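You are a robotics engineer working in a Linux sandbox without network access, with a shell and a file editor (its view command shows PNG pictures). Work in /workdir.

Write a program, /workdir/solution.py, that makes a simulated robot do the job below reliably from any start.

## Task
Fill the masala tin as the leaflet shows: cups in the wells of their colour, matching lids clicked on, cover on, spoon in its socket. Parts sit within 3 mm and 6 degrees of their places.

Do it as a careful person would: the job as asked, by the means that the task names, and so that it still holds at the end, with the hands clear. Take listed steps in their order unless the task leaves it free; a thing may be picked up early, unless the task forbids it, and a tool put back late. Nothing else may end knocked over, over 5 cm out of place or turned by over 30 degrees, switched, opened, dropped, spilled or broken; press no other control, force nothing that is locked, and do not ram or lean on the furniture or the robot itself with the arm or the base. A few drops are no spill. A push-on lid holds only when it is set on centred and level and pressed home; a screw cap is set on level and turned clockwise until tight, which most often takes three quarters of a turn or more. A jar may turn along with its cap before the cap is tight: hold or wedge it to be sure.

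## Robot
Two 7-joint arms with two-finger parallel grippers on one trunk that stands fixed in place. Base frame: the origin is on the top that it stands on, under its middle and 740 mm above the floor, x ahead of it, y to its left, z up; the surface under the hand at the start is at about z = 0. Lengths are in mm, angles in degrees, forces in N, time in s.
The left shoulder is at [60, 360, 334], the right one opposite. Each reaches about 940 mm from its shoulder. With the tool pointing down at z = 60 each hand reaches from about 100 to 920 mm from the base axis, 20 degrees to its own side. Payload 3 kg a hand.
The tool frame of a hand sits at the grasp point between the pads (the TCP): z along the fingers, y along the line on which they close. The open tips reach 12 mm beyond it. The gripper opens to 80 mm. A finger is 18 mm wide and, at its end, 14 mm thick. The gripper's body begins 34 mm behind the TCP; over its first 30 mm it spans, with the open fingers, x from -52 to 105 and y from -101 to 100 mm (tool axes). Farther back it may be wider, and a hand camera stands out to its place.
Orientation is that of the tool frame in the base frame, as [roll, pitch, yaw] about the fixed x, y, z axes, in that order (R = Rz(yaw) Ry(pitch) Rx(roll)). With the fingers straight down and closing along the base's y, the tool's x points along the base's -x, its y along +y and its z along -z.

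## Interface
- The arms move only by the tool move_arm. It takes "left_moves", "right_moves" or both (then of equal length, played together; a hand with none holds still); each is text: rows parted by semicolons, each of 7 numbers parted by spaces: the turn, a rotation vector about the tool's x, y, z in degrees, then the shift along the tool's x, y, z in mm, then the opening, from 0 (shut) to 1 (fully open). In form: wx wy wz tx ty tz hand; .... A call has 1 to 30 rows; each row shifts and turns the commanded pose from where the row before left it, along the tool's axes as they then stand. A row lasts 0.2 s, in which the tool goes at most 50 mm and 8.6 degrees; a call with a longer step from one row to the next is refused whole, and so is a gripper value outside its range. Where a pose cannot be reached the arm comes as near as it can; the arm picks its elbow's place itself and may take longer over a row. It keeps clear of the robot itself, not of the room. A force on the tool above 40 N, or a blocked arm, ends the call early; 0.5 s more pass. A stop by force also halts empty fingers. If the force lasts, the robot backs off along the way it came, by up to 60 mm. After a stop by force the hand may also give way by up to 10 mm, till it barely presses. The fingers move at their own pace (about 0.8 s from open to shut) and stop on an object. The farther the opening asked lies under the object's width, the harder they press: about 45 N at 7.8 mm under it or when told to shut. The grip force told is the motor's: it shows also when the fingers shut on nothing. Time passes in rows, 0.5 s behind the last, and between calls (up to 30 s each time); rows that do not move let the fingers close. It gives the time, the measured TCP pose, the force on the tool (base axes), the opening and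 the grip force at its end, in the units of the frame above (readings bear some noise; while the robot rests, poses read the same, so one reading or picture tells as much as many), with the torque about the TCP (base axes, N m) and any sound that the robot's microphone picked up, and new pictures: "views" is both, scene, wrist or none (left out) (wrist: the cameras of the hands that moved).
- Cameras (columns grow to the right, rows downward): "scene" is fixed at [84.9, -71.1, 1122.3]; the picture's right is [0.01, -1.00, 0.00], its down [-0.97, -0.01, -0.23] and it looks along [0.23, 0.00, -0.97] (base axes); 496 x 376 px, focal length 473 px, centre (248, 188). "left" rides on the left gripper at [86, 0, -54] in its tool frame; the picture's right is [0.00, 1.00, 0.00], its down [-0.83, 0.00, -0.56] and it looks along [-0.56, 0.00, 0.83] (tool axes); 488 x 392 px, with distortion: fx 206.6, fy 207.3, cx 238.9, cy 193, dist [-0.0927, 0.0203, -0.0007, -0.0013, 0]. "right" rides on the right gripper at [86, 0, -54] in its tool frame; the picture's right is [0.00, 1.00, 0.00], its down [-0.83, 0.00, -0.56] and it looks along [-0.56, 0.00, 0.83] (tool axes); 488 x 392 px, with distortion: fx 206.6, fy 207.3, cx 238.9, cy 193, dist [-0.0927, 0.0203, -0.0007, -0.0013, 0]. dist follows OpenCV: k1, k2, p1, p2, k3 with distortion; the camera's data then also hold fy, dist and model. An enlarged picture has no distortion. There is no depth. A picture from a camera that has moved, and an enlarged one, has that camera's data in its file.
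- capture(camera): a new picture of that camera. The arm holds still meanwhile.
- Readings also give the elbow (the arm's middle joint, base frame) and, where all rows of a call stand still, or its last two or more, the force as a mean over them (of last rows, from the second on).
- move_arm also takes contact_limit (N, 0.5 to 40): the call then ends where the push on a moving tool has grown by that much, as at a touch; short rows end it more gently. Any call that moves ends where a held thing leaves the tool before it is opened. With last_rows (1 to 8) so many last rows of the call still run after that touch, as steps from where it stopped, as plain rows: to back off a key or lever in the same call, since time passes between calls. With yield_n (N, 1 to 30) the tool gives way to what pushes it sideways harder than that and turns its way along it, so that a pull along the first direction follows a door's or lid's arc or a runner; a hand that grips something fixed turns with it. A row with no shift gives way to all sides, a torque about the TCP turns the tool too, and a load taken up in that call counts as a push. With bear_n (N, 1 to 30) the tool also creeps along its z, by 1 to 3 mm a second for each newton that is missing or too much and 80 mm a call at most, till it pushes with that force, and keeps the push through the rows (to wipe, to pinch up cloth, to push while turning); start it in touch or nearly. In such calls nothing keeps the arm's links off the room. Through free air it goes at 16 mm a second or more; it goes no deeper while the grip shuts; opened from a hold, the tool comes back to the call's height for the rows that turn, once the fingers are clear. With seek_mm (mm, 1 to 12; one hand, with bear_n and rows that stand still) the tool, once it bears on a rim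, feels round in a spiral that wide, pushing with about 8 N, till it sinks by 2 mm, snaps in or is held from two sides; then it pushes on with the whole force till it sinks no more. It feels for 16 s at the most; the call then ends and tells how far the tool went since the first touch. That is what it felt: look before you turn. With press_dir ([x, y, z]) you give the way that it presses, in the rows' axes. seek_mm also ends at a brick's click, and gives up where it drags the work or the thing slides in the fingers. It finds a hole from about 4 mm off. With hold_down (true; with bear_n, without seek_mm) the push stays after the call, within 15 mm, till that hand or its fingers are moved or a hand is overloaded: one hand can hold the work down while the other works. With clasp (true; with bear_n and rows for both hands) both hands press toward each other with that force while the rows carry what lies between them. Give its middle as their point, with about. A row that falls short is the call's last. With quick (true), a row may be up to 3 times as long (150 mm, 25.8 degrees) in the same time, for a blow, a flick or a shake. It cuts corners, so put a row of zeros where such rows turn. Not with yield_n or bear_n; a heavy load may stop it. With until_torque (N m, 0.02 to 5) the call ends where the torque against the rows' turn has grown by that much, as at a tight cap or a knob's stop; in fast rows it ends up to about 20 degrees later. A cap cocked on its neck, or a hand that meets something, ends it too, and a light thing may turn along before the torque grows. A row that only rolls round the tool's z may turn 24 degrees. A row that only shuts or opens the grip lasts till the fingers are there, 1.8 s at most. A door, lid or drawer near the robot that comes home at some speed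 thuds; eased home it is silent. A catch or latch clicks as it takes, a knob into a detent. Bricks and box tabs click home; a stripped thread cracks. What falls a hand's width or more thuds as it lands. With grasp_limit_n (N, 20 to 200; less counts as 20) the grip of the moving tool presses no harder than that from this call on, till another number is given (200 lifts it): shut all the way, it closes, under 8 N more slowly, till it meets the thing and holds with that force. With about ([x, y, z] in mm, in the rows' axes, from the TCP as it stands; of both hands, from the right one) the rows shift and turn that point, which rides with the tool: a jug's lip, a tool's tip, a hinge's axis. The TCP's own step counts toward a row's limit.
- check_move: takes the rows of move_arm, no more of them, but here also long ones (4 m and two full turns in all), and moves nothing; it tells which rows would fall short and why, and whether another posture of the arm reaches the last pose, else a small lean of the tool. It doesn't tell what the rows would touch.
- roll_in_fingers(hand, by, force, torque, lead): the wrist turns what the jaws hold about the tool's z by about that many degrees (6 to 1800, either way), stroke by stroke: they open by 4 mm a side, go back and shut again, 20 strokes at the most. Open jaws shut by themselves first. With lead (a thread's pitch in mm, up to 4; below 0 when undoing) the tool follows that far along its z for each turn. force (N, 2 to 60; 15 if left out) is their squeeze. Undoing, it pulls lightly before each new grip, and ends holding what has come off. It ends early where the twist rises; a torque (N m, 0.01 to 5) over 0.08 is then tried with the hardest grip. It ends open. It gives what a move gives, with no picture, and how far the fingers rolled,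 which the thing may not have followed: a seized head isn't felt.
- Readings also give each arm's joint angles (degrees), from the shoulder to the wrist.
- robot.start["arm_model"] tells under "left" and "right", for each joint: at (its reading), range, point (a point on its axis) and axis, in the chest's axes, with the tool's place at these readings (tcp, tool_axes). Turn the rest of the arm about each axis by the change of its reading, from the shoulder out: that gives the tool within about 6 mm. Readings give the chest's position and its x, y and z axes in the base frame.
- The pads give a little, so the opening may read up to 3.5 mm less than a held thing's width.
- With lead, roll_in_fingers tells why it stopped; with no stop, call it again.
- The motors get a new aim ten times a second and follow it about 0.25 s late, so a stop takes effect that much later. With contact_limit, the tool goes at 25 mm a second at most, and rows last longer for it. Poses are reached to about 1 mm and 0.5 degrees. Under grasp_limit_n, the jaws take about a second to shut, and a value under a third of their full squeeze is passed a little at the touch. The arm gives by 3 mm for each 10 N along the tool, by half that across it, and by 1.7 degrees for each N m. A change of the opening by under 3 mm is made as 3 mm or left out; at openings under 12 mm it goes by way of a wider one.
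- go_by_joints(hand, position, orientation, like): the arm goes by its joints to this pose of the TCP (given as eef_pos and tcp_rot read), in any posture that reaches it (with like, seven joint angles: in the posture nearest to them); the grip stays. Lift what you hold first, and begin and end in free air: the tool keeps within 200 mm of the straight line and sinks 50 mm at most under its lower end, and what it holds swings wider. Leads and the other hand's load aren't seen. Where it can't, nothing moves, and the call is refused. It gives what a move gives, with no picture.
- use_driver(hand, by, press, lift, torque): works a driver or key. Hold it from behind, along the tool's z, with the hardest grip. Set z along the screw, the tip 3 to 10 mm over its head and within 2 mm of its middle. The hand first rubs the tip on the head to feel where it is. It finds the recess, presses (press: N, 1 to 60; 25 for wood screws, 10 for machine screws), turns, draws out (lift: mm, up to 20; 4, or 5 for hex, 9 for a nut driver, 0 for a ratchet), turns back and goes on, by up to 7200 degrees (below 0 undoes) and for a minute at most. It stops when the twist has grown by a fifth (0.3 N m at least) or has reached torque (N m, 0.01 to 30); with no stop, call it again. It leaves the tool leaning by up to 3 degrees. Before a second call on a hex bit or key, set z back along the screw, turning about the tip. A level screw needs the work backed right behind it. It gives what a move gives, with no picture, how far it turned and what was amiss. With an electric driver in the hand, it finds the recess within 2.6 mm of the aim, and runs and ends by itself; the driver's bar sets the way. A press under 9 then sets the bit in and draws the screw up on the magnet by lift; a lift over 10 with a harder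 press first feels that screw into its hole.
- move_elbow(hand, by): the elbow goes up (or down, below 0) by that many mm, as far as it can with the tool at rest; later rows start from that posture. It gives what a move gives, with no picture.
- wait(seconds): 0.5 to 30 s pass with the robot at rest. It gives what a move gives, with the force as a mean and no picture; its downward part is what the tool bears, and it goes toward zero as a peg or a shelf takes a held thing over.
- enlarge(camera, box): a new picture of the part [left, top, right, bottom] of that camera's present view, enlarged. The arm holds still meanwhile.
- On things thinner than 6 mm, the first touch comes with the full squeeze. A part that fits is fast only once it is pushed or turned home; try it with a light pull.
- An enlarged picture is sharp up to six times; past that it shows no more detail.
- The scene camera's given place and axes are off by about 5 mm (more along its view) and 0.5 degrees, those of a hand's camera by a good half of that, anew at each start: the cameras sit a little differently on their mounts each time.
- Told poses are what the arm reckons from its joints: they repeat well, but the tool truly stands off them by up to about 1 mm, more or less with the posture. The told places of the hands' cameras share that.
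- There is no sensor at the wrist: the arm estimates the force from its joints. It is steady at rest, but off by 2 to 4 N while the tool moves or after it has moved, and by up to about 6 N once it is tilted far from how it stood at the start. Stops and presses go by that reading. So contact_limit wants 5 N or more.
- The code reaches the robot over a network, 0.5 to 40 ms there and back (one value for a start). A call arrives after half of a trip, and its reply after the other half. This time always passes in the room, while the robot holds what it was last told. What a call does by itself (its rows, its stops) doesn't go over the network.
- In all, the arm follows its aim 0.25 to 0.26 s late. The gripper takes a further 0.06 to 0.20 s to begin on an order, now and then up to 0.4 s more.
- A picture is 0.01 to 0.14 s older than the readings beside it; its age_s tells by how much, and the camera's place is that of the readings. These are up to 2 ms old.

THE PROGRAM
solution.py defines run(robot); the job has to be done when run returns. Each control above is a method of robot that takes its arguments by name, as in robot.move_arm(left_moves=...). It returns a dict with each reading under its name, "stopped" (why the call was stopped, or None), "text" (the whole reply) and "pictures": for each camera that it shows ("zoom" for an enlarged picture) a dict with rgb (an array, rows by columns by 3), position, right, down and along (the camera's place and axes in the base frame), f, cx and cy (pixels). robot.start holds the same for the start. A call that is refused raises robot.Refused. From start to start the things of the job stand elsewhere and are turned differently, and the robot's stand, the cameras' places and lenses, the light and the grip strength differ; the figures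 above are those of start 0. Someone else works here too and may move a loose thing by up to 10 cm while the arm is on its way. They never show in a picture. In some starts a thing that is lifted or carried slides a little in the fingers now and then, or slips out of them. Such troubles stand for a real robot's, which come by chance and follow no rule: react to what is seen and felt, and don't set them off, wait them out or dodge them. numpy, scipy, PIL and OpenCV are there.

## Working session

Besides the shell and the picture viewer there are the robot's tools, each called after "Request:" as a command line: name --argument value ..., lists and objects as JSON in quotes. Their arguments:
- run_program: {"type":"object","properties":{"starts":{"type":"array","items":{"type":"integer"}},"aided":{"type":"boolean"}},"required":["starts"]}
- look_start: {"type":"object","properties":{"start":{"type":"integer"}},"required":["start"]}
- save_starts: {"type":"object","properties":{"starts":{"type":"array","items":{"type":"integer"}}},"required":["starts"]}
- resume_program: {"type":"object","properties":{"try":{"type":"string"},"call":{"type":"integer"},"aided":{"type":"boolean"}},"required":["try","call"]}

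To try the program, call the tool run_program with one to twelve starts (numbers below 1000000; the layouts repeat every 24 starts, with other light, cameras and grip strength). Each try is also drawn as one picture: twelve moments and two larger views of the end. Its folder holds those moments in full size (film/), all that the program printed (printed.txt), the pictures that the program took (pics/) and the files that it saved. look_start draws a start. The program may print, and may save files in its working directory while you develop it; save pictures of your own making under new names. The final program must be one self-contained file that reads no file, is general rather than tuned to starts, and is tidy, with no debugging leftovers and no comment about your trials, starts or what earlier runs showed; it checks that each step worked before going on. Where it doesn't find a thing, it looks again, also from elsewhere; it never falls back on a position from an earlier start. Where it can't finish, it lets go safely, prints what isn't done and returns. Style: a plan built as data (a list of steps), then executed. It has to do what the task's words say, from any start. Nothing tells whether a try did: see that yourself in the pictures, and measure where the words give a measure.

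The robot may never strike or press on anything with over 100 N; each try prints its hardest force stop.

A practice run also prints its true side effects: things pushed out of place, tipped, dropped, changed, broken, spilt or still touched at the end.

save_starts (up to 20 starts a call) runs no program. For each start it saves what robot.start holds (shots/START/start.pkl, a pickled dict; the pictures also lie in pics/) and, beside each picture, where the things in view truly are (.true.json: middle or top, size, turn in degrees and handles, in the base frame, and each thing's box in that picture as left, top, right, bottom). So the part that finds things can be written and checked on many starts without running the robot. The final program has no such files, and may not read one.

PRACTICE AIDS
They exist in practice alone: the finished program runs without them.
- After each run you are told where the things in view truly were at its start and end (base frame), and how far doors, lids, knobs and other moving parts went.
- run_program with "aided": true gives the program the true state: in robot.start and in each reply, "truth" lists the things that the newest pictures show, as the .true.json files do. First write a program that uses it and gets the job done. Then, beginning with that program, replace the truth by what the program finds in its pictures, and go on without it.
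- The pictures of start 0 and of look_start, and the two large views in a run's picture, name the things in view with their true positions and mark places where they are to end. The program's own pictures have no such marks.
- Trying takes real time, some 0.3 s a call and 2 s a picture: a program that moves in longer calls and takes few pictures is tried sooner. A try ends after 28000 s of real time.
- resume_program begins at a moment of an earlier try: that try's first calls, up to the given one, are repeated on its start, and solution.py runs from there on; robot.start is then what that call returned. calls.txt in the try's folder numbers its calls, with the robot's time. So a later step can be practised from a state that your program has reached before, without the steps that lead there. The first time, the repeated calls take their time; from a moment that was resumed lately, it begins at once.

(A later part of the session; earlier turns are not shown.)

```bash
cd /workdir; ls; wc -l src/*.py; grep -n "abs(turn)" src/70_job.py; cat dev/mk.sh
```

```text
dev
pics
runs
shots
solution.py
src
start0
v
   111 src/00_head.py
   226 src/10_kin.py
   197 src/20_bench.py
   162 src/30_arm.py
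   280 src/40_plan.py
   314 src/50_view.py
   106 src/55_chart.py
   243 src/60_eyes.py
   406 src/70_job.py
  2045 total
339:            if sight.score < DOUBTFUL or abs(turn) < 4 or not self.stand_at(arm, [raised(grasp, 46)]):
#!/bin/bash
cd /workdir; cat src/[0-9]*.py "$@" > solution.py; python3 -m pyflakes solution.py 2>/dev/null | head; python3 -c "import solution"; rm -rf __pycache__
```

```bash
cd /workdir; cat src/70_job.py
```

```text
# -------------------------------------------------------------------- the job

# Rounds of places to look at the table from, for the left hand: x, y, z, the headings that will do, pitch.
SURVEYS = [
    [(410, 130, 340, (0,), 0), (410, 130, 340, (0,), 34), (410, 480, 340, (0,), 34)],
    [(x, y, 260, (180, 135, 225, 90, 270, 0), 0) for x, y in ((250, 100), (250, 600), (480, 350), (480, 0))],
    [(x, y, 200, (270, 90, 315, 45, 180, 0), 15) for x, y in ((200, 50), (350, 300), (450, 560), (200, 620), (450, 100))],
]
TOUCH = 8.0                          # N at which a careful descent ends
ATTEMPTS = 10


def outlooks(point, heading, height):
    """Poses from which a hand's camera looks down at a point from about this side, the best first."""
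    return [(*(point[:2] - 20 * unit(heading + turn)), height + rise, heading + turn, 0)
            for rise in (0, 50, 100) for turn in (0, 20, -20)]


class Job:
    """The steps of the plan, and the moves that they are made of."""

    def __init__(self, robot):
        self.arms = [Arm(robot, side) for side in SIDES]
        self.bench = Bench()
        self.planner = Planner(self.arms, self.bench)
        self.eyes = Eyes(self.arms, self.bench)
        self.due = []                # the things whose turn has come, the latest first

    # ---- getting about with an empty hand

    def travel(self, arm, goal):
        """Go to this posture: if need be after rising, and at a pinch leaving it to the robot to keep clear of itself."""
        for margin, rise in product((BODY_MARGIN, -BODY_MARGIN), (0, 50, 100, 100, 150)):
            if rise and self.planner.is_clear(arm, [raised(arm.pose, rise)], None, arm.opening):
                arm.slide(raised(arm.pose, rise))
            route = self.planner.route(arm, goal, margin)
            if route:
                for posture in route:
                    arm.swing(posture)
                return
        raise Trouble(f"no clear way for the {arm.side} arm")

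    def park(self, arm):
        if np.abs(arm.joints - self.planner.parked[arm]).max() > 10:
            self.travel(arm, self.planner.parked[arm])

    def go(self, arm, posture):
        self.park(self.planner.other(arm))
        self.travel(arm, posture)

    def stand_at(self, arm, poses):
        """Go to the best of these poses; tells whether one could be reached."""
        posture = self.planner.outlook(arm, np.array(poses, float))
        if posture is not None:
            self.go(arm, posture)
        return posture is not None

    def survey(self, stations):
        views = []
        for arm in self.arms:
            self.park(self.planner.other(arm))
            arm.fingers(FULL_OPENING)
            views += [self.eyes.look(arm) for x, y, z, headings, pitch in stations
                      if self.stand_at(arm, [(x, y, z, heading, pitch) * MIRROR[arm.side] for heading in headings])]
        return views

    def look_round(self, arm, point, headings=(0, 90, 180, 270), height=130):
        """Views of a point from these sides."""
        arm.fingers(FULL_OPENING)
        return [self.eyes.look(arm) for heading in headings if self.stand_at(arm, outlooks(point, heading, height))]

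    def study_tin(self):
        """Look at the tin from all sides with both cameras; gives those views."""
        views = [view for arm in self.arms for view in self.look_round(arm, self.bench.tin.place)]
        self.eyes.calibrate(views)
        self.eyes.find_socket(views)
        return views

    def look_near(self, thing):
        """Look for a round thing about where it was last known to be, and once more if it shows off to the side."""
        for height in (170, 140):
            spot, views = thing.place, []
            for arm in sorted(self.arms, key=lambda arm: abs(length(spot[:2] - arm.chain.base) - 450)):
                if len(views) < 3:
                    views += self.look_round(arm, spot, height=height)
            thing.lost = len(views) < 2 or not self.eyes.find_fallen(views, thing)
            if thing.lost or not thing.place[2] or length((thing.place - spot)[:2]) < 30:
                return

    def find_lost(self):
        """Look for what is lost, from more and more places."""
        for thing in self.bench.lost():
            if thing.place is not None and thing.kind in ("cup", "lid", "cover"):
                self.look_near(thing)
        for stations in SURVEYS:
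            lost = self.bench.lost()
            if lost:
                self.eyes.find(self.survey(stations))
            if self.bench.tin in lost and not self.bench.tin.lost:
                self.study_tin()
        if self.bench.lost():
            raise Trouble(f"not found: {', '.join(thing.name for thing in self.bench.lost())}")

    # ---- taking and leaving things

    def approach(self, arm, thing, pose):
        if arm.slide(pose, touch=TOUCH) and length((arm.measured - pose)[:3]) > 3:
            thing.lost = True
            raise Trouble(f"the hand met something over the {thing.name}")

    def take(self, thing, transfer):
        """Look at the thing from close by, grip it and lift it; gives the rest of the way."""
        arm, hold, headings = transfer.arm, transfer.hold, [transfer.heading]
        self.planner.failed.append((arm, hold.on(thing, headings)[0]))
        self.park(self.planner.other(arm))
        arm.fingers(hold.opening)
        self.go(arm, transfer.posture)
        self.eyes.review(self.eyes.look_closely(arm, thing.middle, KINDS[thing.kind].zoom), thing)

        grasp, way = arm.unwound(hold.on(thing, headings)[0]), arm.unwound(transfer.way)
        way[0, [0, 1, 3, 4]] = grasp[[0, 1, 3, 4]]
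        descent = [backed(grasp, HOVER), grasp]
        if not self.planner.is_clear(arm, descent, thing, hold.opening) or not arm.in_reach([*descent, *way[:-1]]):
            raise Trouble(f"no room to take the {thing.name} that way")
        arm.slide(descent[0])
        arm.way_out = descent[0]
        self.approach(arm, thing, backed(grasp, LAST_LOOK, 0))
        if not self.eyes.confirm([self.eyes.look(arm)], thing, 5):
            raise Trouble(f"the {thing.name} isn't where it was")
        place = hold.facing(thing, headings)[0]
        self.approach(arm, thing, arm.unwound(hold.hand(place)))
        if thing.kind == "spoon" and abs(wrap(place[3] - thing.place[3])) > 8:      # turn it into line, and let it settle
            arm.fingers(0)
            arm.fingers(hold.width + LOOSE)
        if not arm.grip(thing, place, hold):
            thing.lost = True
            raise Trouble(f"the {thing.name} wasn't between the fingers")
        self.planner.failed.pop()
        arm.slide(way[0], shift=25)
        return way[1:]

    def let_go(self, arm):
        thing, arm.held = arm.held, None
        thing.place = arm.hold.place(arm.measured)
        arm.way_out = raised(arm.pose, max(30, FREE_HEIGHT - arm.pose[2]))
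        arm.fingers(round(arm.width + LOOSE))
        arm.withdraw()

    def hand_over(self, giver):
        """The other hand takes the spoon by its bowl, so that it can hang straight down; gives that arm and its way on."""
        spoon, taker = giver.held, self.planner.other(giver)
        spoon.place = giver.hold.place(giver.measured)
        posture = self.planner.outlook(taker, backed(BY_THE_BOWL.hand(spoon.place), HOVER)[None], parked=False)
        if posture is None:
            raise Trouble("no room to hand the spoon over")
        views = self.eyes.look_closely(giver, spoon.place[:3], 1.5)[1:]
        taker.fingers(BY_THE_BOWL.opening)
        self.travel(taker, posture)
        taker.way_out = taker.pose
        face_down = self.eyes.in_hand(views + self.eyes.look_closely(taker, spoon.middle, 2.5), giver)
        if taker.slide(taker.unwound(BY_THE_BOWL.hand(spoon.place)), touch=TOUCH) or not taker.grip(spoon, spoon.place, BY_THE_BOWL):
            raise Trouble("the spoon's bowl wasn't between the fingers")
        giver.held = None
        giver.fingers(giver.hold.opening)
        with suppress(Trouble):      # as far as it reaches
            giver.slide(backed(giver.pose, 130), shift=20)
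            retreat = giver.unwound(RETREAT * MIRROR[taker.side])
            if self.planner.is_clear(giver, [retreat], None, giver.opening):
                giver.slide(retreat)
        self.park(giver)
        home = self.bench.home(spoon)
        way = self.planner.onward(taker, turned(home, [home[3] + 180 * face_down]))
        if way is None:
            raise Trouble("no way on with the spoon")
        return taker, way

    def set_down(self, arm, way):
        """Bring what the hand holds along the way to its end, and leave it on the table there."""
        thing, goal = arm.held, way[-1]
        arm.slide(*way[:-1])
        if not arm.slide(raised(goal, 12), shift=5, touch=TOUCH):
            arm.slide(raised(goal, -5), shift=3, touch=6)
        self.let_go(arm)
        thing.lost = thing.place[2] > 25 or abs(thing.place[4]) > 40 or arm.hold.anyhow
        thing.place[[2, 4]] = HANDLE_RADIUS * (thing.kind == "spoon"), 0

    def shift_aside(self, thing):
        """Lay a thing elsewhere, or else one that hems it in."""
        for loose in [thing] + self.planner.in_the_way(thing):
            transfer = self.planner.aside(loose)
            if transfer:
                loose.home = False
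                self.set_down(transfer.arm, self.take(loose, transfer))
                self.planner.failed.clear()
                return
        self.planner.failed.clear()
        raise Trouble(f"no way to take the {thing.name}")

    def fetch(self, thing):
        """Take a thing so that it can be brought home; gives the arm and the rest of its way."""
        for _ in range(6):
            self.find_lost()
            transfer = self.planner.homeward(thing)
            if transfer:
                break
            self.shift_aside(thing)
        else:
            raise Trouble(f"no way to bring the {thing.name} home")
        arm, way = transfer.arm, self.take(thing, transfer)
        if thing.kind != "spoon":
            return arm, way
        arm.slide(*way)
        return self.hand_over(arm)

    # ---- seating things

    def aim(self, arm):
        """With the thing held over its seat, look at both; gives the hand's pose that seats it."""
        thing, tin = arm.held, self.bench.tin
        heading = arm.hold.place(arm.measured)[3]
        seat = raised(self.bench.home(thing), KINDS[thing.kind].entry)
        views = self.eyes.look_closely(arm, (seat[:3] + arm.hold.place(arm.measured)[:3]) / 2, min(2.2, KINDS[thing.kind].zoom))
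        self.eyes.in_hand(views, arm)
        if not self.eyes.confirm(views, tin):
            raise Trouble("the tin isn't where it was")
        goal = turned(self.bench.home(thing), [heading])[0]
        if thing.kind == "lid":
            cup = self.bench.things[f"{thing.spice} cup"]
            sight = self.eyes.sight(views, cup).search((3, 3, 0, 0, 0)).refine((2, 2, 1, 0, 0))
            goal[:2] = (goal[:2] + sight.place[:2]) / 2
        elif thing.kind == "spoon":
            goal[:2] += self.eyes.sight(views, tin, shape="socket").refine((2, 2, 0, 0, 0)).place[:2] - tin.place[:2]
        return arm.hold.hand(goal)

    def lower_in(self, arm, goal):
        """Bring a round thing down into its seat, feeling for it if need be; tells whether it went home."""
        entry, lid = KINDS[arm.held.kind].entry, arm.held.kind == "lid"
        if arm.slide(raised(goal, entry + 4), shift=5, touch=TOUCH) and arm.measured[2] > goal[2] + entry + 6:
            return False
        arm.settle(raised(goal, entry + 4))
        arm.snapped = False
        arm.slide(raised(goal, -3), shift=2.5, touch=TOUCH)
        if arm.measured[2] > goal[2] + 3:
            arm.press(28 if lid else 12, seek=5)
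        for force in (28, 30):
            if lid and not arm.snapped and arm.measured[2] < goal[2] + 3:
                arm.press(force)
        return arm.snapped if lid else arm.measured[2] < goal[2] + 3

    def stand_in(self, arm, goal):
        """Try the spoon on its socket, here and round about, so lightly that it won't turn in the fingers."""
        entry = KINDS["spoon"].entry
        for shift in np.vstack([(0, 0, 0), ring(2.2, 0, 6)]):
            over = raised(goal + (*shift, 0, 0), entry + 8)
            if arm.slide(over, shift=5, touch=TOUCH):
                break
            arm.settle(over)
            arm.slide(raised(over, -entry - 11), shift=1.5, touch=6)
            if goal[2] + 6 < arm.measured[2] < goal[2] + entry - 10:
                arm.press(10)
            if arm.measured[2] < goal[2] + 9:
                return True
            arm.slide(over, shift=10)
        return False

    def is_home(self, views, thing):
        sight = self.eyes.sight(views, thing).search((3, 3, 0, 0, 0)).refine((2, 2, 0, 0, 0))
        return sight.score > DOUBTFUL and length((sight.place - thing.place)[:2]) < 5.5

    def bring_home(self, thing):
        arm, way = self.fetch(thing)
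        arm.slide(*way[:-1])
        for _ in range(3):
            goal = self.aim(arm)
            over = np.r_[goal[:2], way[-2, 2], goal[3:]]
            arm.slide(over, shift=20)
            if (self.stand_in if thing.kind == "spoon" else self.lower_in)(arm, goal):
                break
            arm.slide(over, shift=10)
        else:
            raise Trouble(f"the {thing.name} wouldn't go home")
        self.let_go(arm)
        thing.home = True
        self.bench.put(thing, self.bench.home(thing))
        if not self.is_home([self.eyes.look(arm)], thing):
            views = self.look_round(arm, thing.place)
            if not (self.eyes.confirm(views, self.bench.tin, 12) and self.is_home(views, thing)):
                thing.home, thing.lost = False, True
                raise Trouble(f"the {thing.name} doesn't sit right")

    # ---- the steps

    def draw_back(self):
        for arm in self.arms:
            arm.slide(np.array([min(arm.pose[0], 440), arm.pose[1], 340, 0, 0]))

    def study(self):
        """Find the leaflet and the tin, calibrate both cameras on the tin, then find all the parts."""
        views = self.survey(SURVEYS[0])
        self.eyes.find_leaflet(views)
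        self.eyes.find(views, ("cover", "tin"))
        if self.bench.tin.lost:
            raise Trouble("the tin wasn't found")
        close = self.study_tin()
        self.eyes.read_wells(close)
        self.bench.things["cover"].lost = True
        self.eyes.find(views + close[::2])
        self.find_lost()

    def lay_ready(self, name):
        """Lay a thing where it can still be taken when the tin is full."""
        thing = self.bench.things[name]
        self.find_lost()
        transfer = None if self.planner.is_handy(thing) else self.planner.aside(thing)
        if transfer:
            self.set_down(transfer.arm, self.take(thing, transfer))

    def seat(self, name):
        """Bring a thing home, and after it any that had to make room."""
        self.due.insert(0, self.bench.things[name])
        while missing := [thing for thing in self.due if not thing.home]:
            self.bring_home(missing[0])

    def square_up(self, name):
        """Look at the standing spoon's bowl from two sides, and turn it in its socket till it faces the right way."""
        spoon = self.bench.things[name]
        self.seat(name)
        arm, home = min(self.arms, key=lambda arm: length((arm.measured - spoon.place)[:2])), self.bench.home(spoon)
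        bowl = BY_THE_BOWL.hand(home)
        arm.fingers(BY_THE_BOWL.opening)
        for _ in range(3):
            views = [self.eyes.look_closely(arm, bowl[:3], 4)[1] for side in (45, -45)
                     if self.stand_at(arm, outlooks(bowl, bowl[3] + side, 140))]
            if not views:
                return
            sight = max((Sight(views, "bowl", place).search((1.5, 1.5, 1.5, 0, 0)).refine((2, 2, 2, 6, 1))
                         for place in turned(home, home[3] + np.arange(-32, 33, 4))), key=lambda sight: sight.score)
            grasp, turn = BY_THE_BOWL.hand(sight.place) * (1, 1, 1, 1, 0), home[3] - sight.place[3]
            if sight.score < DOUBTFUL or abs(turn) < 4 or not self.stand_at(arm, [raised(grasp, 46)]):
                return
            arm.way_out = arm.pose
            if not arm.slide(arm.unwound(grasp), touch=TOUCH) and arm.grip(spoon, sight.place, BY_THE_BOWL):
                spoon.home = False
                arm.slide(arm.pose + (0, 0, 0, turn, 0))
                self.let_go(arm)
                spoon.home = True
            arm.withdraw()
            arm.fingers(BY_THE_BOWL.opening)

    def clear_away(self):
        for arm in self.arms:
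            self.park(arm)

    # ---- when a step has failed

    def recover(self):
        """Leave both hands empty and in free air."""
        for arm in self.arms:
            if arm.slipped:
                thing, arm.held = arm.held, None
                thing.place, thing.lost = np.r_[arm.measured[:2], 0, 0, 0], True
                arm.way_out = raised(arm.pose, max(10, 150 - arm.pose[2]))
            arm.withdraw()
        for arm in self.arms:
            if arm.held:
                with suppress(Trouble):
                    self.park(self.planner.other(arm))
                self.set_down(arm, self.planner.put_away(arm))


LEAFLET_CUPS = ("masala", "fennel", "chilli", "turmeric", "coriander", "cumin", "mustard")
LEAFLET_LIDS = ("fennel", "chilli", "turmeric", "masala", "coriander", "cumin", "mustard")

PLAN = [
    ("draw the hands back", Job.draw_back),
    ("find the parts", Job.study),
    ("lay the spoon ready", Job.lay_ready, "spoon"),
    *((f"{spice} cup into its well", Job.seat, f"{spice} cup") for spice in LEAFLET_CUPS),
    *((f"{spice} lid onto its cup", Job.seat, f"{spice} lid") for spice in LEAFLET_LIDS),
    ("cover onto the tin", Job.seat, "cover"),
    ("spoon into its socket", Job.seat, "spoon"),
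    ("spoon facing as shown", Job.square_up, "spoon"),
    ("hands clear", Job.clear_away),
]


def attempt(job, title, step, *arguments):
    """Do a step, trying again after trouble; tells whether it got done."""
    for _ in range(ATTEMPTS):
        try:
            job.recover()
            step(job, *arguments)
            return True
        except Trouble as trouble:
            print(f"{title}: {trouble}")
    return False


def run(robot):
    job = Job(robot)
    for done, step in enumerate(PLAN):
        if not attempt(job, *step):
            attempt(job, "hands clear", Job.clear_away)
            print("Not done:", "; ".join(title for title, *_ in PLAN[done:]))
            return
    print("The masala tin is filled and closed.")
```

```bash
cd /workdir; sed -i 's/abs(turn) < 4 or/abs(turn) < 3 or/' src/70_job.py; grep -n "abs(turn)" src/70_job.py; ls runs | tail -15; ls runs/037_start159; grep -n "fennel cup" runs/037_start159/log.txt | head; cat dev/dbg.py | head -80
```

```text
339:            if sight.score < DOUBTFUL or abs(turn) < 3 or not self.stand_at(arm, [raised(grasp, 46)]):
036_start126
036_start130
036_start131
037_start156
037_start157
037_start158
037_start159
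037_start160
037_start161
037_start162
037_start163
037_start164
037_start165
037_start166
037_start167
calls.txt
d.pkl
film
film.png
log.txt
pics
printed.txt
solution.py
19:#  find None 6s ['tin:[0.9 2.1 0. ]', 'cover:[-1.7  0.   0. ]', 'spoon:LOST', 'masala cup:LOST', 'fennel cup:LOST', 'chilli cup:LOST', 'turmeric cup:LOST', 'coriander cup:LOST', 'cumin cup:LOST', 'mustard cup:LOST', 'masala lid:LOST', 'fennel lid:LOST', 'chilli lid:LOST', 'turmeric lid:LOST', 'coriander lid:LOST', 'cumin lid:LOST', 'mustard lid:LOST']
42:#  find None 14s ['cover:[0.1 1.4 0. ]', 'spoon:[ 2.1 -1.7  0. ] tilt 90.0 yaw', 'masala cup:[0.3 2.6 0. ]', 'fennel cup:[-0.5  0.7  0. ]', 'chilli cup:[ 3.6 -0.8  0. ]', 'turmeric cup:[-2.7 -1.   0. ]', 'coriander cup:[ 0.6 -0.6  0. ]', 'cumin cup:[0.4 0.6 0. ]', 'mustard cup:[-0.5 -0.   0. ]', 'masala lid:[ 0.1 -0.7  0. ]', 'fennel lid:[-0.6 -1.2  0. ]', 'chilli lid:[ 2.8 -0.6  0. ]', 'turmeric lid:[ 2.4 -0.1  0. ]', 'coriander lid:', 'cumin lid:[1.3 0.5 0. ]', 'mustard lid:[ 2.3 -0.3  0. ]']
95:# STEP fennel cup into its well 135.40
96:#  take fennel cup left [472.5,202.7,0.0,0.0,0.0] lean 0.00 turn 0.00 h 300.00 merit 48.87 to [309.8,-222.2,36.0,254.9,0.0]
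101:    confirm fennel cup True 0.76 0.09 by [1.2,-2.1,0.0,0.0] err [ 0.7 -1.4  0. ] tilt 0
107:    confirm fennel cup True 0.77 0.22 by [0.3,-0.4,0.0,0.0] err [ 1.1 -1.8  0. ] tilt 0
125:#   is_home fennel cup True 0.56 [2.9,3.1] err [-1.9 -6.1  0. ] tilt 0


# ==== debug wrapper
import pickle, time, traceback
def log(*a):
    s=' '.join(str(np.round(x,1).tolist()).replace(', ',',') if isinstance(x,np.ndarray) else (f'{x:.2f}' if isinstance(x,(float,np.floating)) else str(x)) for x in a)
    open('log.txt','a').write(s+'\n')
def extra(r): return [l for l in r['text'].split('\n') if not l.startswith(('t:','left_','right_','chest','left joints','right joints','pictures','stops so far'))]
TRUTH={}; SEEN=[]; JOB=[]; NPIC=[0]; T0=[0]
NAME={'masala tin base':'tin','masala tin cover':'cover','spice spoon':'spoon'}
def true_place(n):
    t=TRUTH.get(n)
    if t is None or n not in SEEN: return None
    c=np.array(t['centre'][:2])
    if n=='tin': return np.r_[c-14.5*unit(t['yaw']),0,t['yaw'],0]
    return np.r_[c,t['foot_top_z'][0],t['yaw'],t['tilt']]
def err(t):
    p=true_place(t.name)
    if p is None or t.place is None: return '?'
    q=t.place[:3].copy()
    if t.kind=='spoon': q=q+thing_axes(t.place)@(12.5,0,0); return f"{np.round(q-TRUTH['spoon']['centre'],1)} tilt {p[4]} yaw {p[3]}"
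    return f'{np.round(q-p[:3],1)} tilt {p[4]:.0f}'
_call=Arm.call
def call(self,control,**k):
    try: r=_call(self,control,**k)
    except Refusal as e: log('   refused' if control=='go_by_joints' else '##  REFUSED',control,str(e)[-40:],np.array(k.get('position',0))); raise
    T0[0]=r.get('t',T0[0])
    if 'truth' in r and r.get('pictures'):
        t=r['truth']; t=t['things'] if isinstance(t,dict) else t
        TRUTH.update({NAME.get(x['name'],x['name']):x for x in t}); SEEN[:]=[NAME.get(x['name'],x['name']) for x in t]
    if control in('move_arm','go_by_joints'):
        log('     ',self.side[0],control[:4],r['t'],self.measured,'F',self.force,'w',self.width,{a:b for a,b in k.items() if a in('contact_limit','bear_n','seek_mm')} or '',extra(r) or '')
    if control=='check_move' and 'every row is in reach' not in r['text']: log('## check',r['text'][:300].replace('\n',' | '))
    if control in('capture','enlarge'): self.pic=list(r['pictures'].values())[0]
    return r
Arm.call=call
_look=Eyes.look
def look(self,arm,box=None):
    v=_look(self,arm,box); q=dict(arm.pic); q['rgb']=cv2.imencode('.png',q['rgb'])[1]; b=self.bench
    with open('d.pkl','ab') as f: pickle.dump(dict(n=NPIC[0],t=T0[0],tag=STEP[0],zoom=box is not None,side=arm.side,pose=arm.measured,axes=arm.axes,width=arm.width,joints=[a.joints for a in self.arms],pic=q,spheres=v.spheres,cast=v.cast,mounts=[a.mount for a in self.arms],truth=dict(TRUTH),seen=list(SEEN),held=arm.held and arm.held.name,hold=arm.hold and (arm.hold.offset,arm.hold.turn,arm.hold.lean),things={n:(None if t.place is None else t.place.copy(),t.home,t.lost) for n,t in b.things.items()},wells=b.wells,leaflet=(b.leaflet.foot,b.leaflet.along,b.leaflet.half)),f)
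    log('      pic',NPIC[0]); NPIC[0]+=1
    return v
Eyes.look=look
STEP=['']
def wrapm(cls,name,after=None,before=None):
    f=getattr(cls,name)
    def g(self,*a,**k):
        pre=before(self,*a) if before else None
        t0=time.process_time(); r=f(self,*a,**k)
        if after: after(self,r,pre,time.process_time()-t0,*a)
        return r
    setattr(cls,name,g)
LAST=[]
_refine=Sight.refine
def refine(self,spread): r=_refine(self,spread); LAST.append(self); del LAST[:-3]; return r
Sight.refine=refine
wrapm(Eyes,'find',lambda s,r,pre,dt,*a: log('#  find',r,f'{dt:.0f}s',[f'{t.name}:'+('LOST' if t.lost else f'{t.place[:3].round()} {err(t)}' if len(pre)<4 else err(t)[:-7]) for t in pre]),lambda s,*a:s.bench.lost())
wrapm(Eyes,'calibrate',lambda s,r,pre,dt,v: log('#  calib',len(v),[a.mount.round(1).tolist() for a in s.arms],s.bench.tin.place,err(s.bench.tin)))
wrapm(Eyes,'read_wells',lambda s,r,pre,dt,v: log('#  wells',s.bench.tin.place,true_place('tin'),{k:int(round(bearing(w))) for k,w in s.bench.wells.items()},s.bench.leaflet))
wrapm(Eyes,'confirm',lambda s,r,pre,dt,v,t,*a: log('   ' if r else '## ','confirm',t.name,r,LAST[-1].score,LAST[-1].misfit(t),'by',(LAST[-1].place-pre)[:4],'err',err(t)),lambda s,v,t,*a:t.place.copy())
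wrapm(Eyes,'in_hand',lambda s,r,pre,dt,v,arm: log("## SLID" if r or abs(arm.held.place-pre)[[2,4]].max()>3 else "   ","in hand",r,[round(x.score,2) for x in LAST[-3:]],(arm.held.place-pre),'err',err(arm.held)),lambda s,v,arm:arm.held.place.copy())
wrapm(Eyes,'find_fallen',lambda s,r,pre,dt,v,t: log('## fallen',t.name,r,len(v),f'{dt:.0f}s',t.place,'true',TRUTH.get(t.name) and (TRUTH[t.name]['centre'],TRUTH[t.name]['foot_top_z'],TRUTH[t.name]['tilt'],t.name in SEEN)))
wrapm(Job,'take',None,lambda s,t,tr: log('#  take',t.name,tr.arm.side,t.place,'lean',tr.hold.lean,'turn',tr.hold.turn,'h',tr.heading,'merit',tr.merit,'to',tr.way[-1]))
for _n in ('lower_in','stand_in'): wrapm(Job,_n,lambda s,r,pre,dt,arm,goal: log('#  lower',r,'dz',(arm.measured-goal)[2],'dxy',(arm.measured-goal)[:2],'snap',arm.snapped))
wrapm(Job,'is_home',lambda s,r,pre,dt,v,t: log('#  ' if r else '## ','is_home',t.name,r,LAST[-1].score,(LAST[-1].place-t.place)[:2],'err',err(t)))
for _n in ('homeward','aside','is_handy','put_away'): wrapm(Planner,_n,lambda s,r,pre,dt,*a,_n=_n: dt>6 and log('   plan',_n,f'{dt:.0f}s',r is not None))
_attempt=attempt
def attempt(job,title,step,*a):
    STEP[0]=title; log('# STEP',title,T0[0]); JOB[:]=[job]
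    return _attempt(job,title,step,*a)
_print=print
def print(*a): log('## PRINT',T0[0],*a); _print(*a)
_run=run
def run(robot):
    try: _run(robot)
    except Exception: log('## CRASH',traceback.format_exc()); raise
    log('# END',T0[0],[f'{t.name}:{err(t)}' for t in JOB[0].bench.things.values() if t.kind in('spoon','cover','tin')])
```

```bash
cd /workdir; cat src/00_head.py src/30_arm.py
```

```text
"""Fill the masala tin as its leaflet shows: cups, lids, cover, spoon.

The job is the list PLAN at the end of this file.  Each step finds its part with
the hand cameras, plans a clear way for one arm, moves the part and then checks
the result; a step that failed is tried again from what the cameras show then.

Lengths are in mm, angles in degrees.  A pose is (x, y, z, heading, pitch): the
heading is the way the hand's camera looks, and a positive pitch leans the hand
away from its camera's side, so that the camera rises.
"""
from contextlib import contextmanager, suppress
from copy import copy, deepcopy
from dataclasses import dataclass, replace
from itertools import product

import cv2
import numpy as np
from scipy.ndimage import maximum_filter
from scipy.optimize import linear_sum_assignment
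from scipy.spatial.transform import Rotation

# ------------------------------------------------------------------ the parts

CUP_RADIUS, CUP_LIP, CUP_HEIGHT = 24.5, 23.2, 42.0
LID_RADIUS, LID_PLUG, LID_TOP, LID_KNOB, LID_HEIGHT, PLUG_RADIUS = 25.2, 6.0, 10.0, 7.0, 24.0, 20.5
LID_SEAT = 40.0                      # underside of a lid that is home on a cup in the tin
TIN_RADIUS, TIN_LEDGE = 114.0, 16.0
RIM_RADIUS, RIM_BORE, RIM_TOP = 108.0, 105.0, 30.0
WELL_RING, WELL_RADIUS, WELL_TOP, WELL_FLOOR, LABEL_RADIUS = 69.0, 25.5, 14.0, 4.0, 23.2
SOCKET_ARM, SOCKET_RADIUS, SOCKET_BORE, SOCKET_TOP, SOCKET_FLOOR = 132.0, 10.5, 6.75, 36.0, 4.0
COVER_RADIUS, COVER_WINDOW, COVER_TOP, COVER_KNOB, COVER_HEIGHT = 112.5, 96.4, 60.0, 15.0, 86.0
HANDLE_END, BOWL_MIDDLE, BOWL_END = -40.0, 50.0, 65.0           # along the spoon, from the middle of its handle
HANDLE_RADIUS, BOWL_LENGTH, BOWL_WIDTH, BOWL_RIM, BOWL_HOLLOW = 6.0, 31.4, 23.0, 3.3, (28.3, 21.3)
TAPER = (HANDLE_END, 2.0, 35.0), (HANDLE_RADIUS, HANDLE_RADIUS, 4.3)
LEAFLET_LEAN, LEAFLET_HEIGHT = 0.58, 270.0      # it recedes by LEAN for each mm of height
LEAFLET_WIDTH = 420.0
TABLE_BESIDE, WALL_BESIDE, WALL_BEHIND = 560.0, 920.0, 270.0      # safe room from the middle of the leaflet's foot

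# Tones (see View) of each spice's paint seen from above, of that paint on a cup's wall, and of the spice itself.
PAINTS = {
    "masala": ((0.42, 0.66, 0.86), (0.09, 0.27, 0.44), (0.10, -0.24, -0.69)),          # white
    "fennel": ((-0.45, 0.23, 0.02), (-0.85, -0.30, -0.62), (-0.11, 0.14, -0.09)),      # green
    "chilli": ((0.30, -0.45, -0.30), (-0.21, -0.90, -0.92), (0.05, -0.69, -0.74)),     # red
    "turmeric": ((0.52, 0.63, -0.17), (0.04, 0.06, -0.88), (0.40, 0.36, -0.90)),       # yellow
    "coriander": ((-0.45, 0.05, 0.75), (-0.94, -0.54, 0.07), (-0.04, 0.02, -0.16)),    # blue
    "cumin": ((-0.66, -0.45, -0.25), (-0.97, -0.92, -0.82), (-0.41, -0.35, -0.45)),    # black
    "mustard": ((-0.13, -0.18, 0.59), (-0.56, -0.71, -0.01), (-0.79, -0.78, -0.65)),   # purple
}
WOOD = (0.15, 0.08, -0.03)

SIDES = ("left", "right")
FINGERTIPS = 12.0                    # how far they reach beyond the TCP
FULL_OPENING, LOOSE = 80.0, 9.0      # the fingers let go by opening LOOSE wider than a thing


class Trouble(Exception):
    """A step went otherwise than planned; it may be tried again."""


class Refusal(Trouble):
    """The robot refused a call, and nothing moved."""


def unit(angle):
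    """Level unit vector(s) at this bearing."""
    angle = np.radians(angle)
    return np.stack([np.cos(angle), np.sin(angle)], -1)


def bearing(vector):
    return np.degrees(np.arctan2(vector[..., 1], vector[..., 0]))


def wrap(angle):
    return (np.asarray(angle) + 180.0) % 360.0 - 180.0


def length(vector):
    return np.linalg.norm(vector, axis=-1)


def at_height(xy, z):
    xy = np.asarray(xy, float)
    return np.concatenate([xy, np.broadcast_to(z, xy.shape[:-1])[..., None]], -1)


def ring(radius, z, count):
    """Points round a level circle about the origin."""
    return at_height(radius * unit(np.arange(count) * 360.0 / count), z)


WELLS = np.vstack([(0, 0), WELL_RING * unit(np.arange(30, 360, 60))])      # in the tin's axes, with its socket along x


def raised(pose, height):
    return pose + np.multiply.outer(height, [0, 0, 1, 0, 0])


def tool_axes(pose):
    """Rotation matrices (the tool's axes as columns) of poses."""
    heading, pitch = np.radians(pose[..., 3]), np.radians(pose[..., 4])
    ch, sh, cp, sp = np.cos(heading), np.sin(heading), np.cos(pitch), np.sin(pitch)
    return np.stack([np.stack([-ch * cp, -sh * cp, sp], -1),
                     np.stack([-sh, ch, 0 * ch], -1),
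                     np.stack([-ch * sp, -sh * sp, -cp], -1)], -1)


def pose_of(position, axes):
    return np.r_[position, bearing(axes[:2, 1]) - 90, np.degrees(np.arctan2(axes[2, 0], -axes[2, 2]))]


# -------------------------------------------------------------------- one arm

ROW_SHIFT, ROW_TURN, MOST_ROWS = 45.0, 7.5, 30


class Arm:
    """An arm's readings, the pose that it was last told, and its moves."""

    def __init__(self, robot, side):
        self.robot, self.side = robot, side
        self.chain = Chain(robot.start["arm_model"][side], np.array(robot.start["chest position"]))
        self.mount = np.zeros(3)     # how its camera truly sits against its told place
        self.opening = FULL_OPENING
        self.held = self.hold = None
        self.snapped = False
        self.way_out = None          # while the hand is down among the things: where it goes back to
        self.pose = np.zeros(5)
        self.read(robot.start)
        self.take_stock()

    def read(self, reply):
        self.joints = np.array(reply[f"{self.side}_joint angles"])
        self.width = reply[f"{self.side}_gripper_width"]
        self.force = np.array(reply[f"{self.side}_contact_force"])
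        self.axes = Rotation.from_euler("xyz", reply[f"{self.side}_tcp_rot"], degrees=True).as_matrix()
        self.measured = self.unwound(pose_of(reply[f"{self.side}_eef_pos"], self.axes))

    def take_stock(self):
        """After a stop the next rows begin where the arm stands."""
        self.pose, self.told_axes = self.measured.copy(), self.axes

    def call(self, control, **arguments):
        try:
            reply = getattr(self.robot, control)(**arguments)
        except self.robot.Refused as refusal:
            raise Refusal(f"the {self.side} arm refused: {refusal}") from refusal
        if f"{self.side}_eef_pos" in reply:
            self.read(reply)
        self.snapped |= "heard: snap" in reply["text"]
        return reply

    def unwound(self, poses):
        """The poses with whole turns added, so that the first has about the hand's heading."""
        return poses + (0, 0, 0, 360 * np.round((self.pose[3] - np.atleast_2d(poses)[0, 3]) / 360), 0)

    def rows(self, way, shift, turn):
        """Rows from the told pose through the poses of the way, with the pose after each."""
        askew = Rotation.from_matrix(tool_axes(self.pose).T @ self.told_axes).as_rotvec(degrees=True)
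        squaring = np.linspace(1, 0, int(length(askew) / turn + 0.9) + 1)
        poses = [self.pose] * len(squaring)
        for goal in way:
            change = goal - poses[-1]
            count = int(max(length(change[:3]) / shift, np.abs(change[3:]).sum() / turn)) + 1
            poses += list(poses[-1] + np.outer(np.arange(1, count + 1) / count, change))
        poses = np.array(poses)
        axes = tool_axes(poses)
        axes[:len(squaring)] = axes[0] @ Rotation.from_rotvec(np.outer(squaring, askew), degrees=True).as_matrix()
        turns = Rotation.from_matrix(np.swapaxes(axes[:-1], 1, 2) @ axes[1:]).as_rotvec(degrees=True)
        shifts = np.einsum("ni,nij->nj", np.diff(poses[:, :3], axis=0), axes[:-1])
        rows = np.column_stack([turns, shifts, np.full(len(turns), self.opening / FULL_OPENING)])
        return [" ".join(f"{value:.3f}" for value in row) for row in rows], poses[1:]

    def in_reach(self, way):
        rows, _ = self.rows(way, 400, 60)
        return "every row is in reach" in self.call("check_move", **{f"{self.side}_moves": ";".join(rows)})["text"]

    def slide(self, *way, shift=ROW_SHIFT, touch=None):
        """Go straight through these poses. With touch (N) it ends at a contact, and tells whether it did."""
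        rows, poses = self.rows(way, shift, ROW_TURN)
        options = {} if touch is None else {"contact_limit": touch}
        for first in range(0, len(rows), MOST_ROWS):
            start, self.pose = self.pose, poses[first:first + MOST_ROWS][-1]
            self.told_axes = tool_axes(self.pose)
            reply = self.call("move_arm", **{f"{self.side}_moves": ";".join(rows[first:first + MOST_ROWS])}, **options)
            short = "out of reach" in reply["text"] and length(self.measured - self.pose) > 4
            held_up = reply["stopped"] or (short and "out of reach")
            if "on the row's line" in reply["text"]:
                leg = self.pose - start
                self.pose = start + leg * ((self.measured - start)[:3] @ leg[:3]) / (leg[:3] @ leg[:3])
            elif held_up:
                self.take_stock()
            self.check_grip()
            if reply["stopped"] and touch is not None:
                return True
            if held_up:
                raise Trouble(f"the {self.side} arm was held up: {held_up}")
        return False

    def withdraw(self):
        way_out, self.way_out = self.way_out, None
        if way_out is not None:
            self.slide(way_out, shift=20)

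    def settle(self, pose):
        """Make up for how far the hand lags behind this pose, which it was told."""
        self.take_stock()
        self.slide(pose)

    def swing(self, goal):
        """Go to this posture by the joints, in as few calls as the robot takes; where it takes none, slide."""
        path = list(np.linspace(self.joints, goal, int(np.abs(goal - self.joints).max() / 12) + 2)[1:])
        while path:
            count = len(path)
            while count and not (self.chain.is_direct(self.joints, path[count - 1]) and self.go_by_joints(path[count - 1])):
                count = count * 2 // 3
            if not count:
                tool = self.chain.forward(path[0][None])[0]
                self.slide(self.unwound(pose_of(tool[:3, 3], tool[:3, :3])))
            del path[:count or 1]

    def go_by_joints(self, joints):
        tool = self.chain.forward(joints[None])[0]
        try:
            reply = self.call("go_by_joints", hand=self.side, position=tool[:3, 3].tolist(), like=joints.tolist(),
                              orientation=Rotation.from_matrix(tool[:3, :3]).as_euler("xyz", degrees=True).tolist())
        except Refusal:
            return False
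        self.take_stock()
        if reply["stopped"] or length(self.measured[:3] - tool[:3, 3]) > 6:
            raise Trouble(f"the {self.side} arm was held up: {reply['stopped'] or 'out of reach'}")
        return True

    def fingers(self, opening):
        if opening != self.opening:
            self.opening = opening
            self.call("move_arm", **{f"{self.side}_moves": f"0 0 0 0 0 0 {opening / FULL_OPENING:.3f}"})

    def grip(self, thing, place, hold):
        """Shut the fingers on the thing at this place; tells whether they met something of its width."""
        opening = self.opening
        self.fingers(0)
        if not hold.fits(self.width, 3):
            self.fingers(opening)
            return False
        self.held, self.hold, self.way_out = thing, hold.between(place, self.measured), None
        self.hold.offset[1] = 0
        return True

    @property
    def slipped(self):
        return self.held is not None and not self.hold.fits(self.width, 5)

    def check_grip(self):
        if self.slipped:
            raise Trouble(f"the {self.held.name} slipped")

    def press(self, force, seek=None):
        """Push straight down, feeling round for the seat if seek (mm) is given, and ease off."""
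        def bear(force, rows, **options):
            options[f"{self.side}_moves"] = ";".join([f"0 0 0 0 0 0 {self.opening / FULL_OPENING:.3f}"] * rows)
            self.call("move_arm", bear_n=force, press_dir=(-self.told_axes[2]).tolist(), **options)

        if seek:
            bear(force, 2, seek_mm=seek)
        else:
            bear(force, 10)
        if self.force[2] > 6:
            bear(2, 4)
        self.take_stock()
        self.check_grip()
```

```bash
cd /workdir; sed -n 95,135p runs/037_start159/log.txt | cut -c1-260
```

```text
# STEP fennel cup into its well 135.40
#  take fennel cup left [472.5,202.7,0.0,0.0,0.0] lean 0.00 turn 0.00 h 300.00 merit 48.87 to [309.8,-222.2,36.0,254.9,0.0]
      l move 136.70 [344.2,-161.9,103.7,269.8,-0.5] F [1.0,-0.7,-0.3] w 58.00  
      l go_b 139.20 [472.9,202.0,107.6,299.7,0.0] F [-2.0,0.7,-0.3] w 58.00  
      pic 23
      pic 24
    confirm fennel cup True 0.76 0.09 by [1.2,-2.1,0.0,0.0] err [ 0.7 -1.4  0. ] tilt 0
    confirm coriander lid True 0.87 0.14 by [-1.2,-0.2,0.0,0.0] err ?
    confirm mustard lid True 0.93 0.23 by [-2.0,-0.2,0.0,0.0] err [ 0.3 -0.6  0. ] tilt 0
      l move 141.30 [473.8,200.6,108.5,300.2,0.0] F [-2.1,-0.4,-0.3] w 58.00  
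      l move 143.70 [473.1,201.3,62.3,300.2,0.1] F [-0.5,-0.4,-0.5] w 58.00 {'contact_limit': 8.0} 
      pic 25
    confirm fennel cup True 0.77 0.22 by [0.3,-0.4,0.0,0.0] err [ 1.1 -1.8  0. ] tilt 0
      l move 145.60 [473.6,201.2,31.5,300.2,0.0] F [-0.7,-0.6,0.5] w 58.00 {'contact_limit': 8.0} 
      l move 147.20 [473.6,201.2,31.7,300.2,0.0] F [-0.5,-0.6,0.4] w 48.50  
      l move 148.40 [473.1,201.2,98.5,300.2,0.0] F [0.9,-0.3,0.2] w 48.50  
      l move 151.30 [312.1,-222.1,99.6,255.2,0.0] F [-1.0,-0.2,-1.8] w 48.50  
      pic 26
      pic 27
    in hand False [0.77, 0.74, 0.76] [0.2,1.4,0.7,0.0,-0.1] err [-0.  -0.8  0.6] tilt 0
    confirm tin True 0.83 0.00 by [0.3,0.1,0.0,-0.1] err [ 0.7 -0.9  0. ] tilt 0
      l move 152.70 [312.3,-222.0,100.0,255.2,0.0] F [-1.0,-0.7,-1.4] w 48.50  
      l move 155.40 [311.8,-222.5,51.2,255.5,0.0] F [-1.2,-1.0,-1.4] w 48.50 {'contact_limit': 8.0} 
      l move 156.10 [310.7,-222.6,49.1,255.2,-0.1] F [-1.1,-1.0,-1.4] w 48.50  
      l move 157.70 [310.0,-222.9,43.8,255.2,-0.1] F [-0.1,-1.2,-0.5] w 48.50 {'contact_limit': 8.0} ["stopped in row 5 (left hand): the force on the tool changed by as much as was asked; the commanded pose now lies on the row's line, as far along as the tool 
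      l move 175.20 [311.6,-216.9,35.6,255.0,-0.3] F [-2.6,-1.2,4.4] w 48.50 {'bear_n': 12, 'seek_mm': 5} ['the left tool went since the first touch: [1.3, 5.3, -0.4]']
#  lower True dz 0.63 dxy [1.4,5.5] snap False
      l move 176.60 [311.5,-216.7,35.4,255.0,-0.3] F [-0.1,-0.2,-0.6] w 58.70  
      l move 177.90 [312.1,-215.8,101.3,255.1,-0.3] F [0.5,-2.0,-1.5] w 58.70  
      pic 28
#   is_home fennel cup True 0.56 [2.9,3.1] err [-1.9 -6.1  0. ] tilt 0
# STEP chilli cup into its well 177.90
#  take chilli cup left [143.6,-64.8,0.0,0.0,0.0] lean 0.00 turn 0.00 h 270.00 merit 48.38 to [379.1,-222.2,36.0,314.9,0.0]
      l move 179.20 [311.7,-216.0,101.5,255.0,-0.3] F [0.8,-2.3,-1.3] w 58.70  
      l go_b 181.10 [143.0,-64.5,108.2,269.8,-0.1] F [-2.7,-0.7,-0.6] w 58.70  
      pic 29
      pic 30
    confirm chilli cup True 0.75 0.13 by [-2.9,0.4,0.0,0.0] err [ 0.8 -0.4  0. ] tilt 0
      l move 182.20 [141.4,-64.1,108.2,270.3,-0.2] F [-1.5,-0.1,0.0] w 58.70  
      l move 184.60 [141.7,-64.2,61.2,270.3,-0.2] F [-1.9,-0.4,-0.8] w 58.70 {'contact_limit': 8.0} 
      pic 31
```

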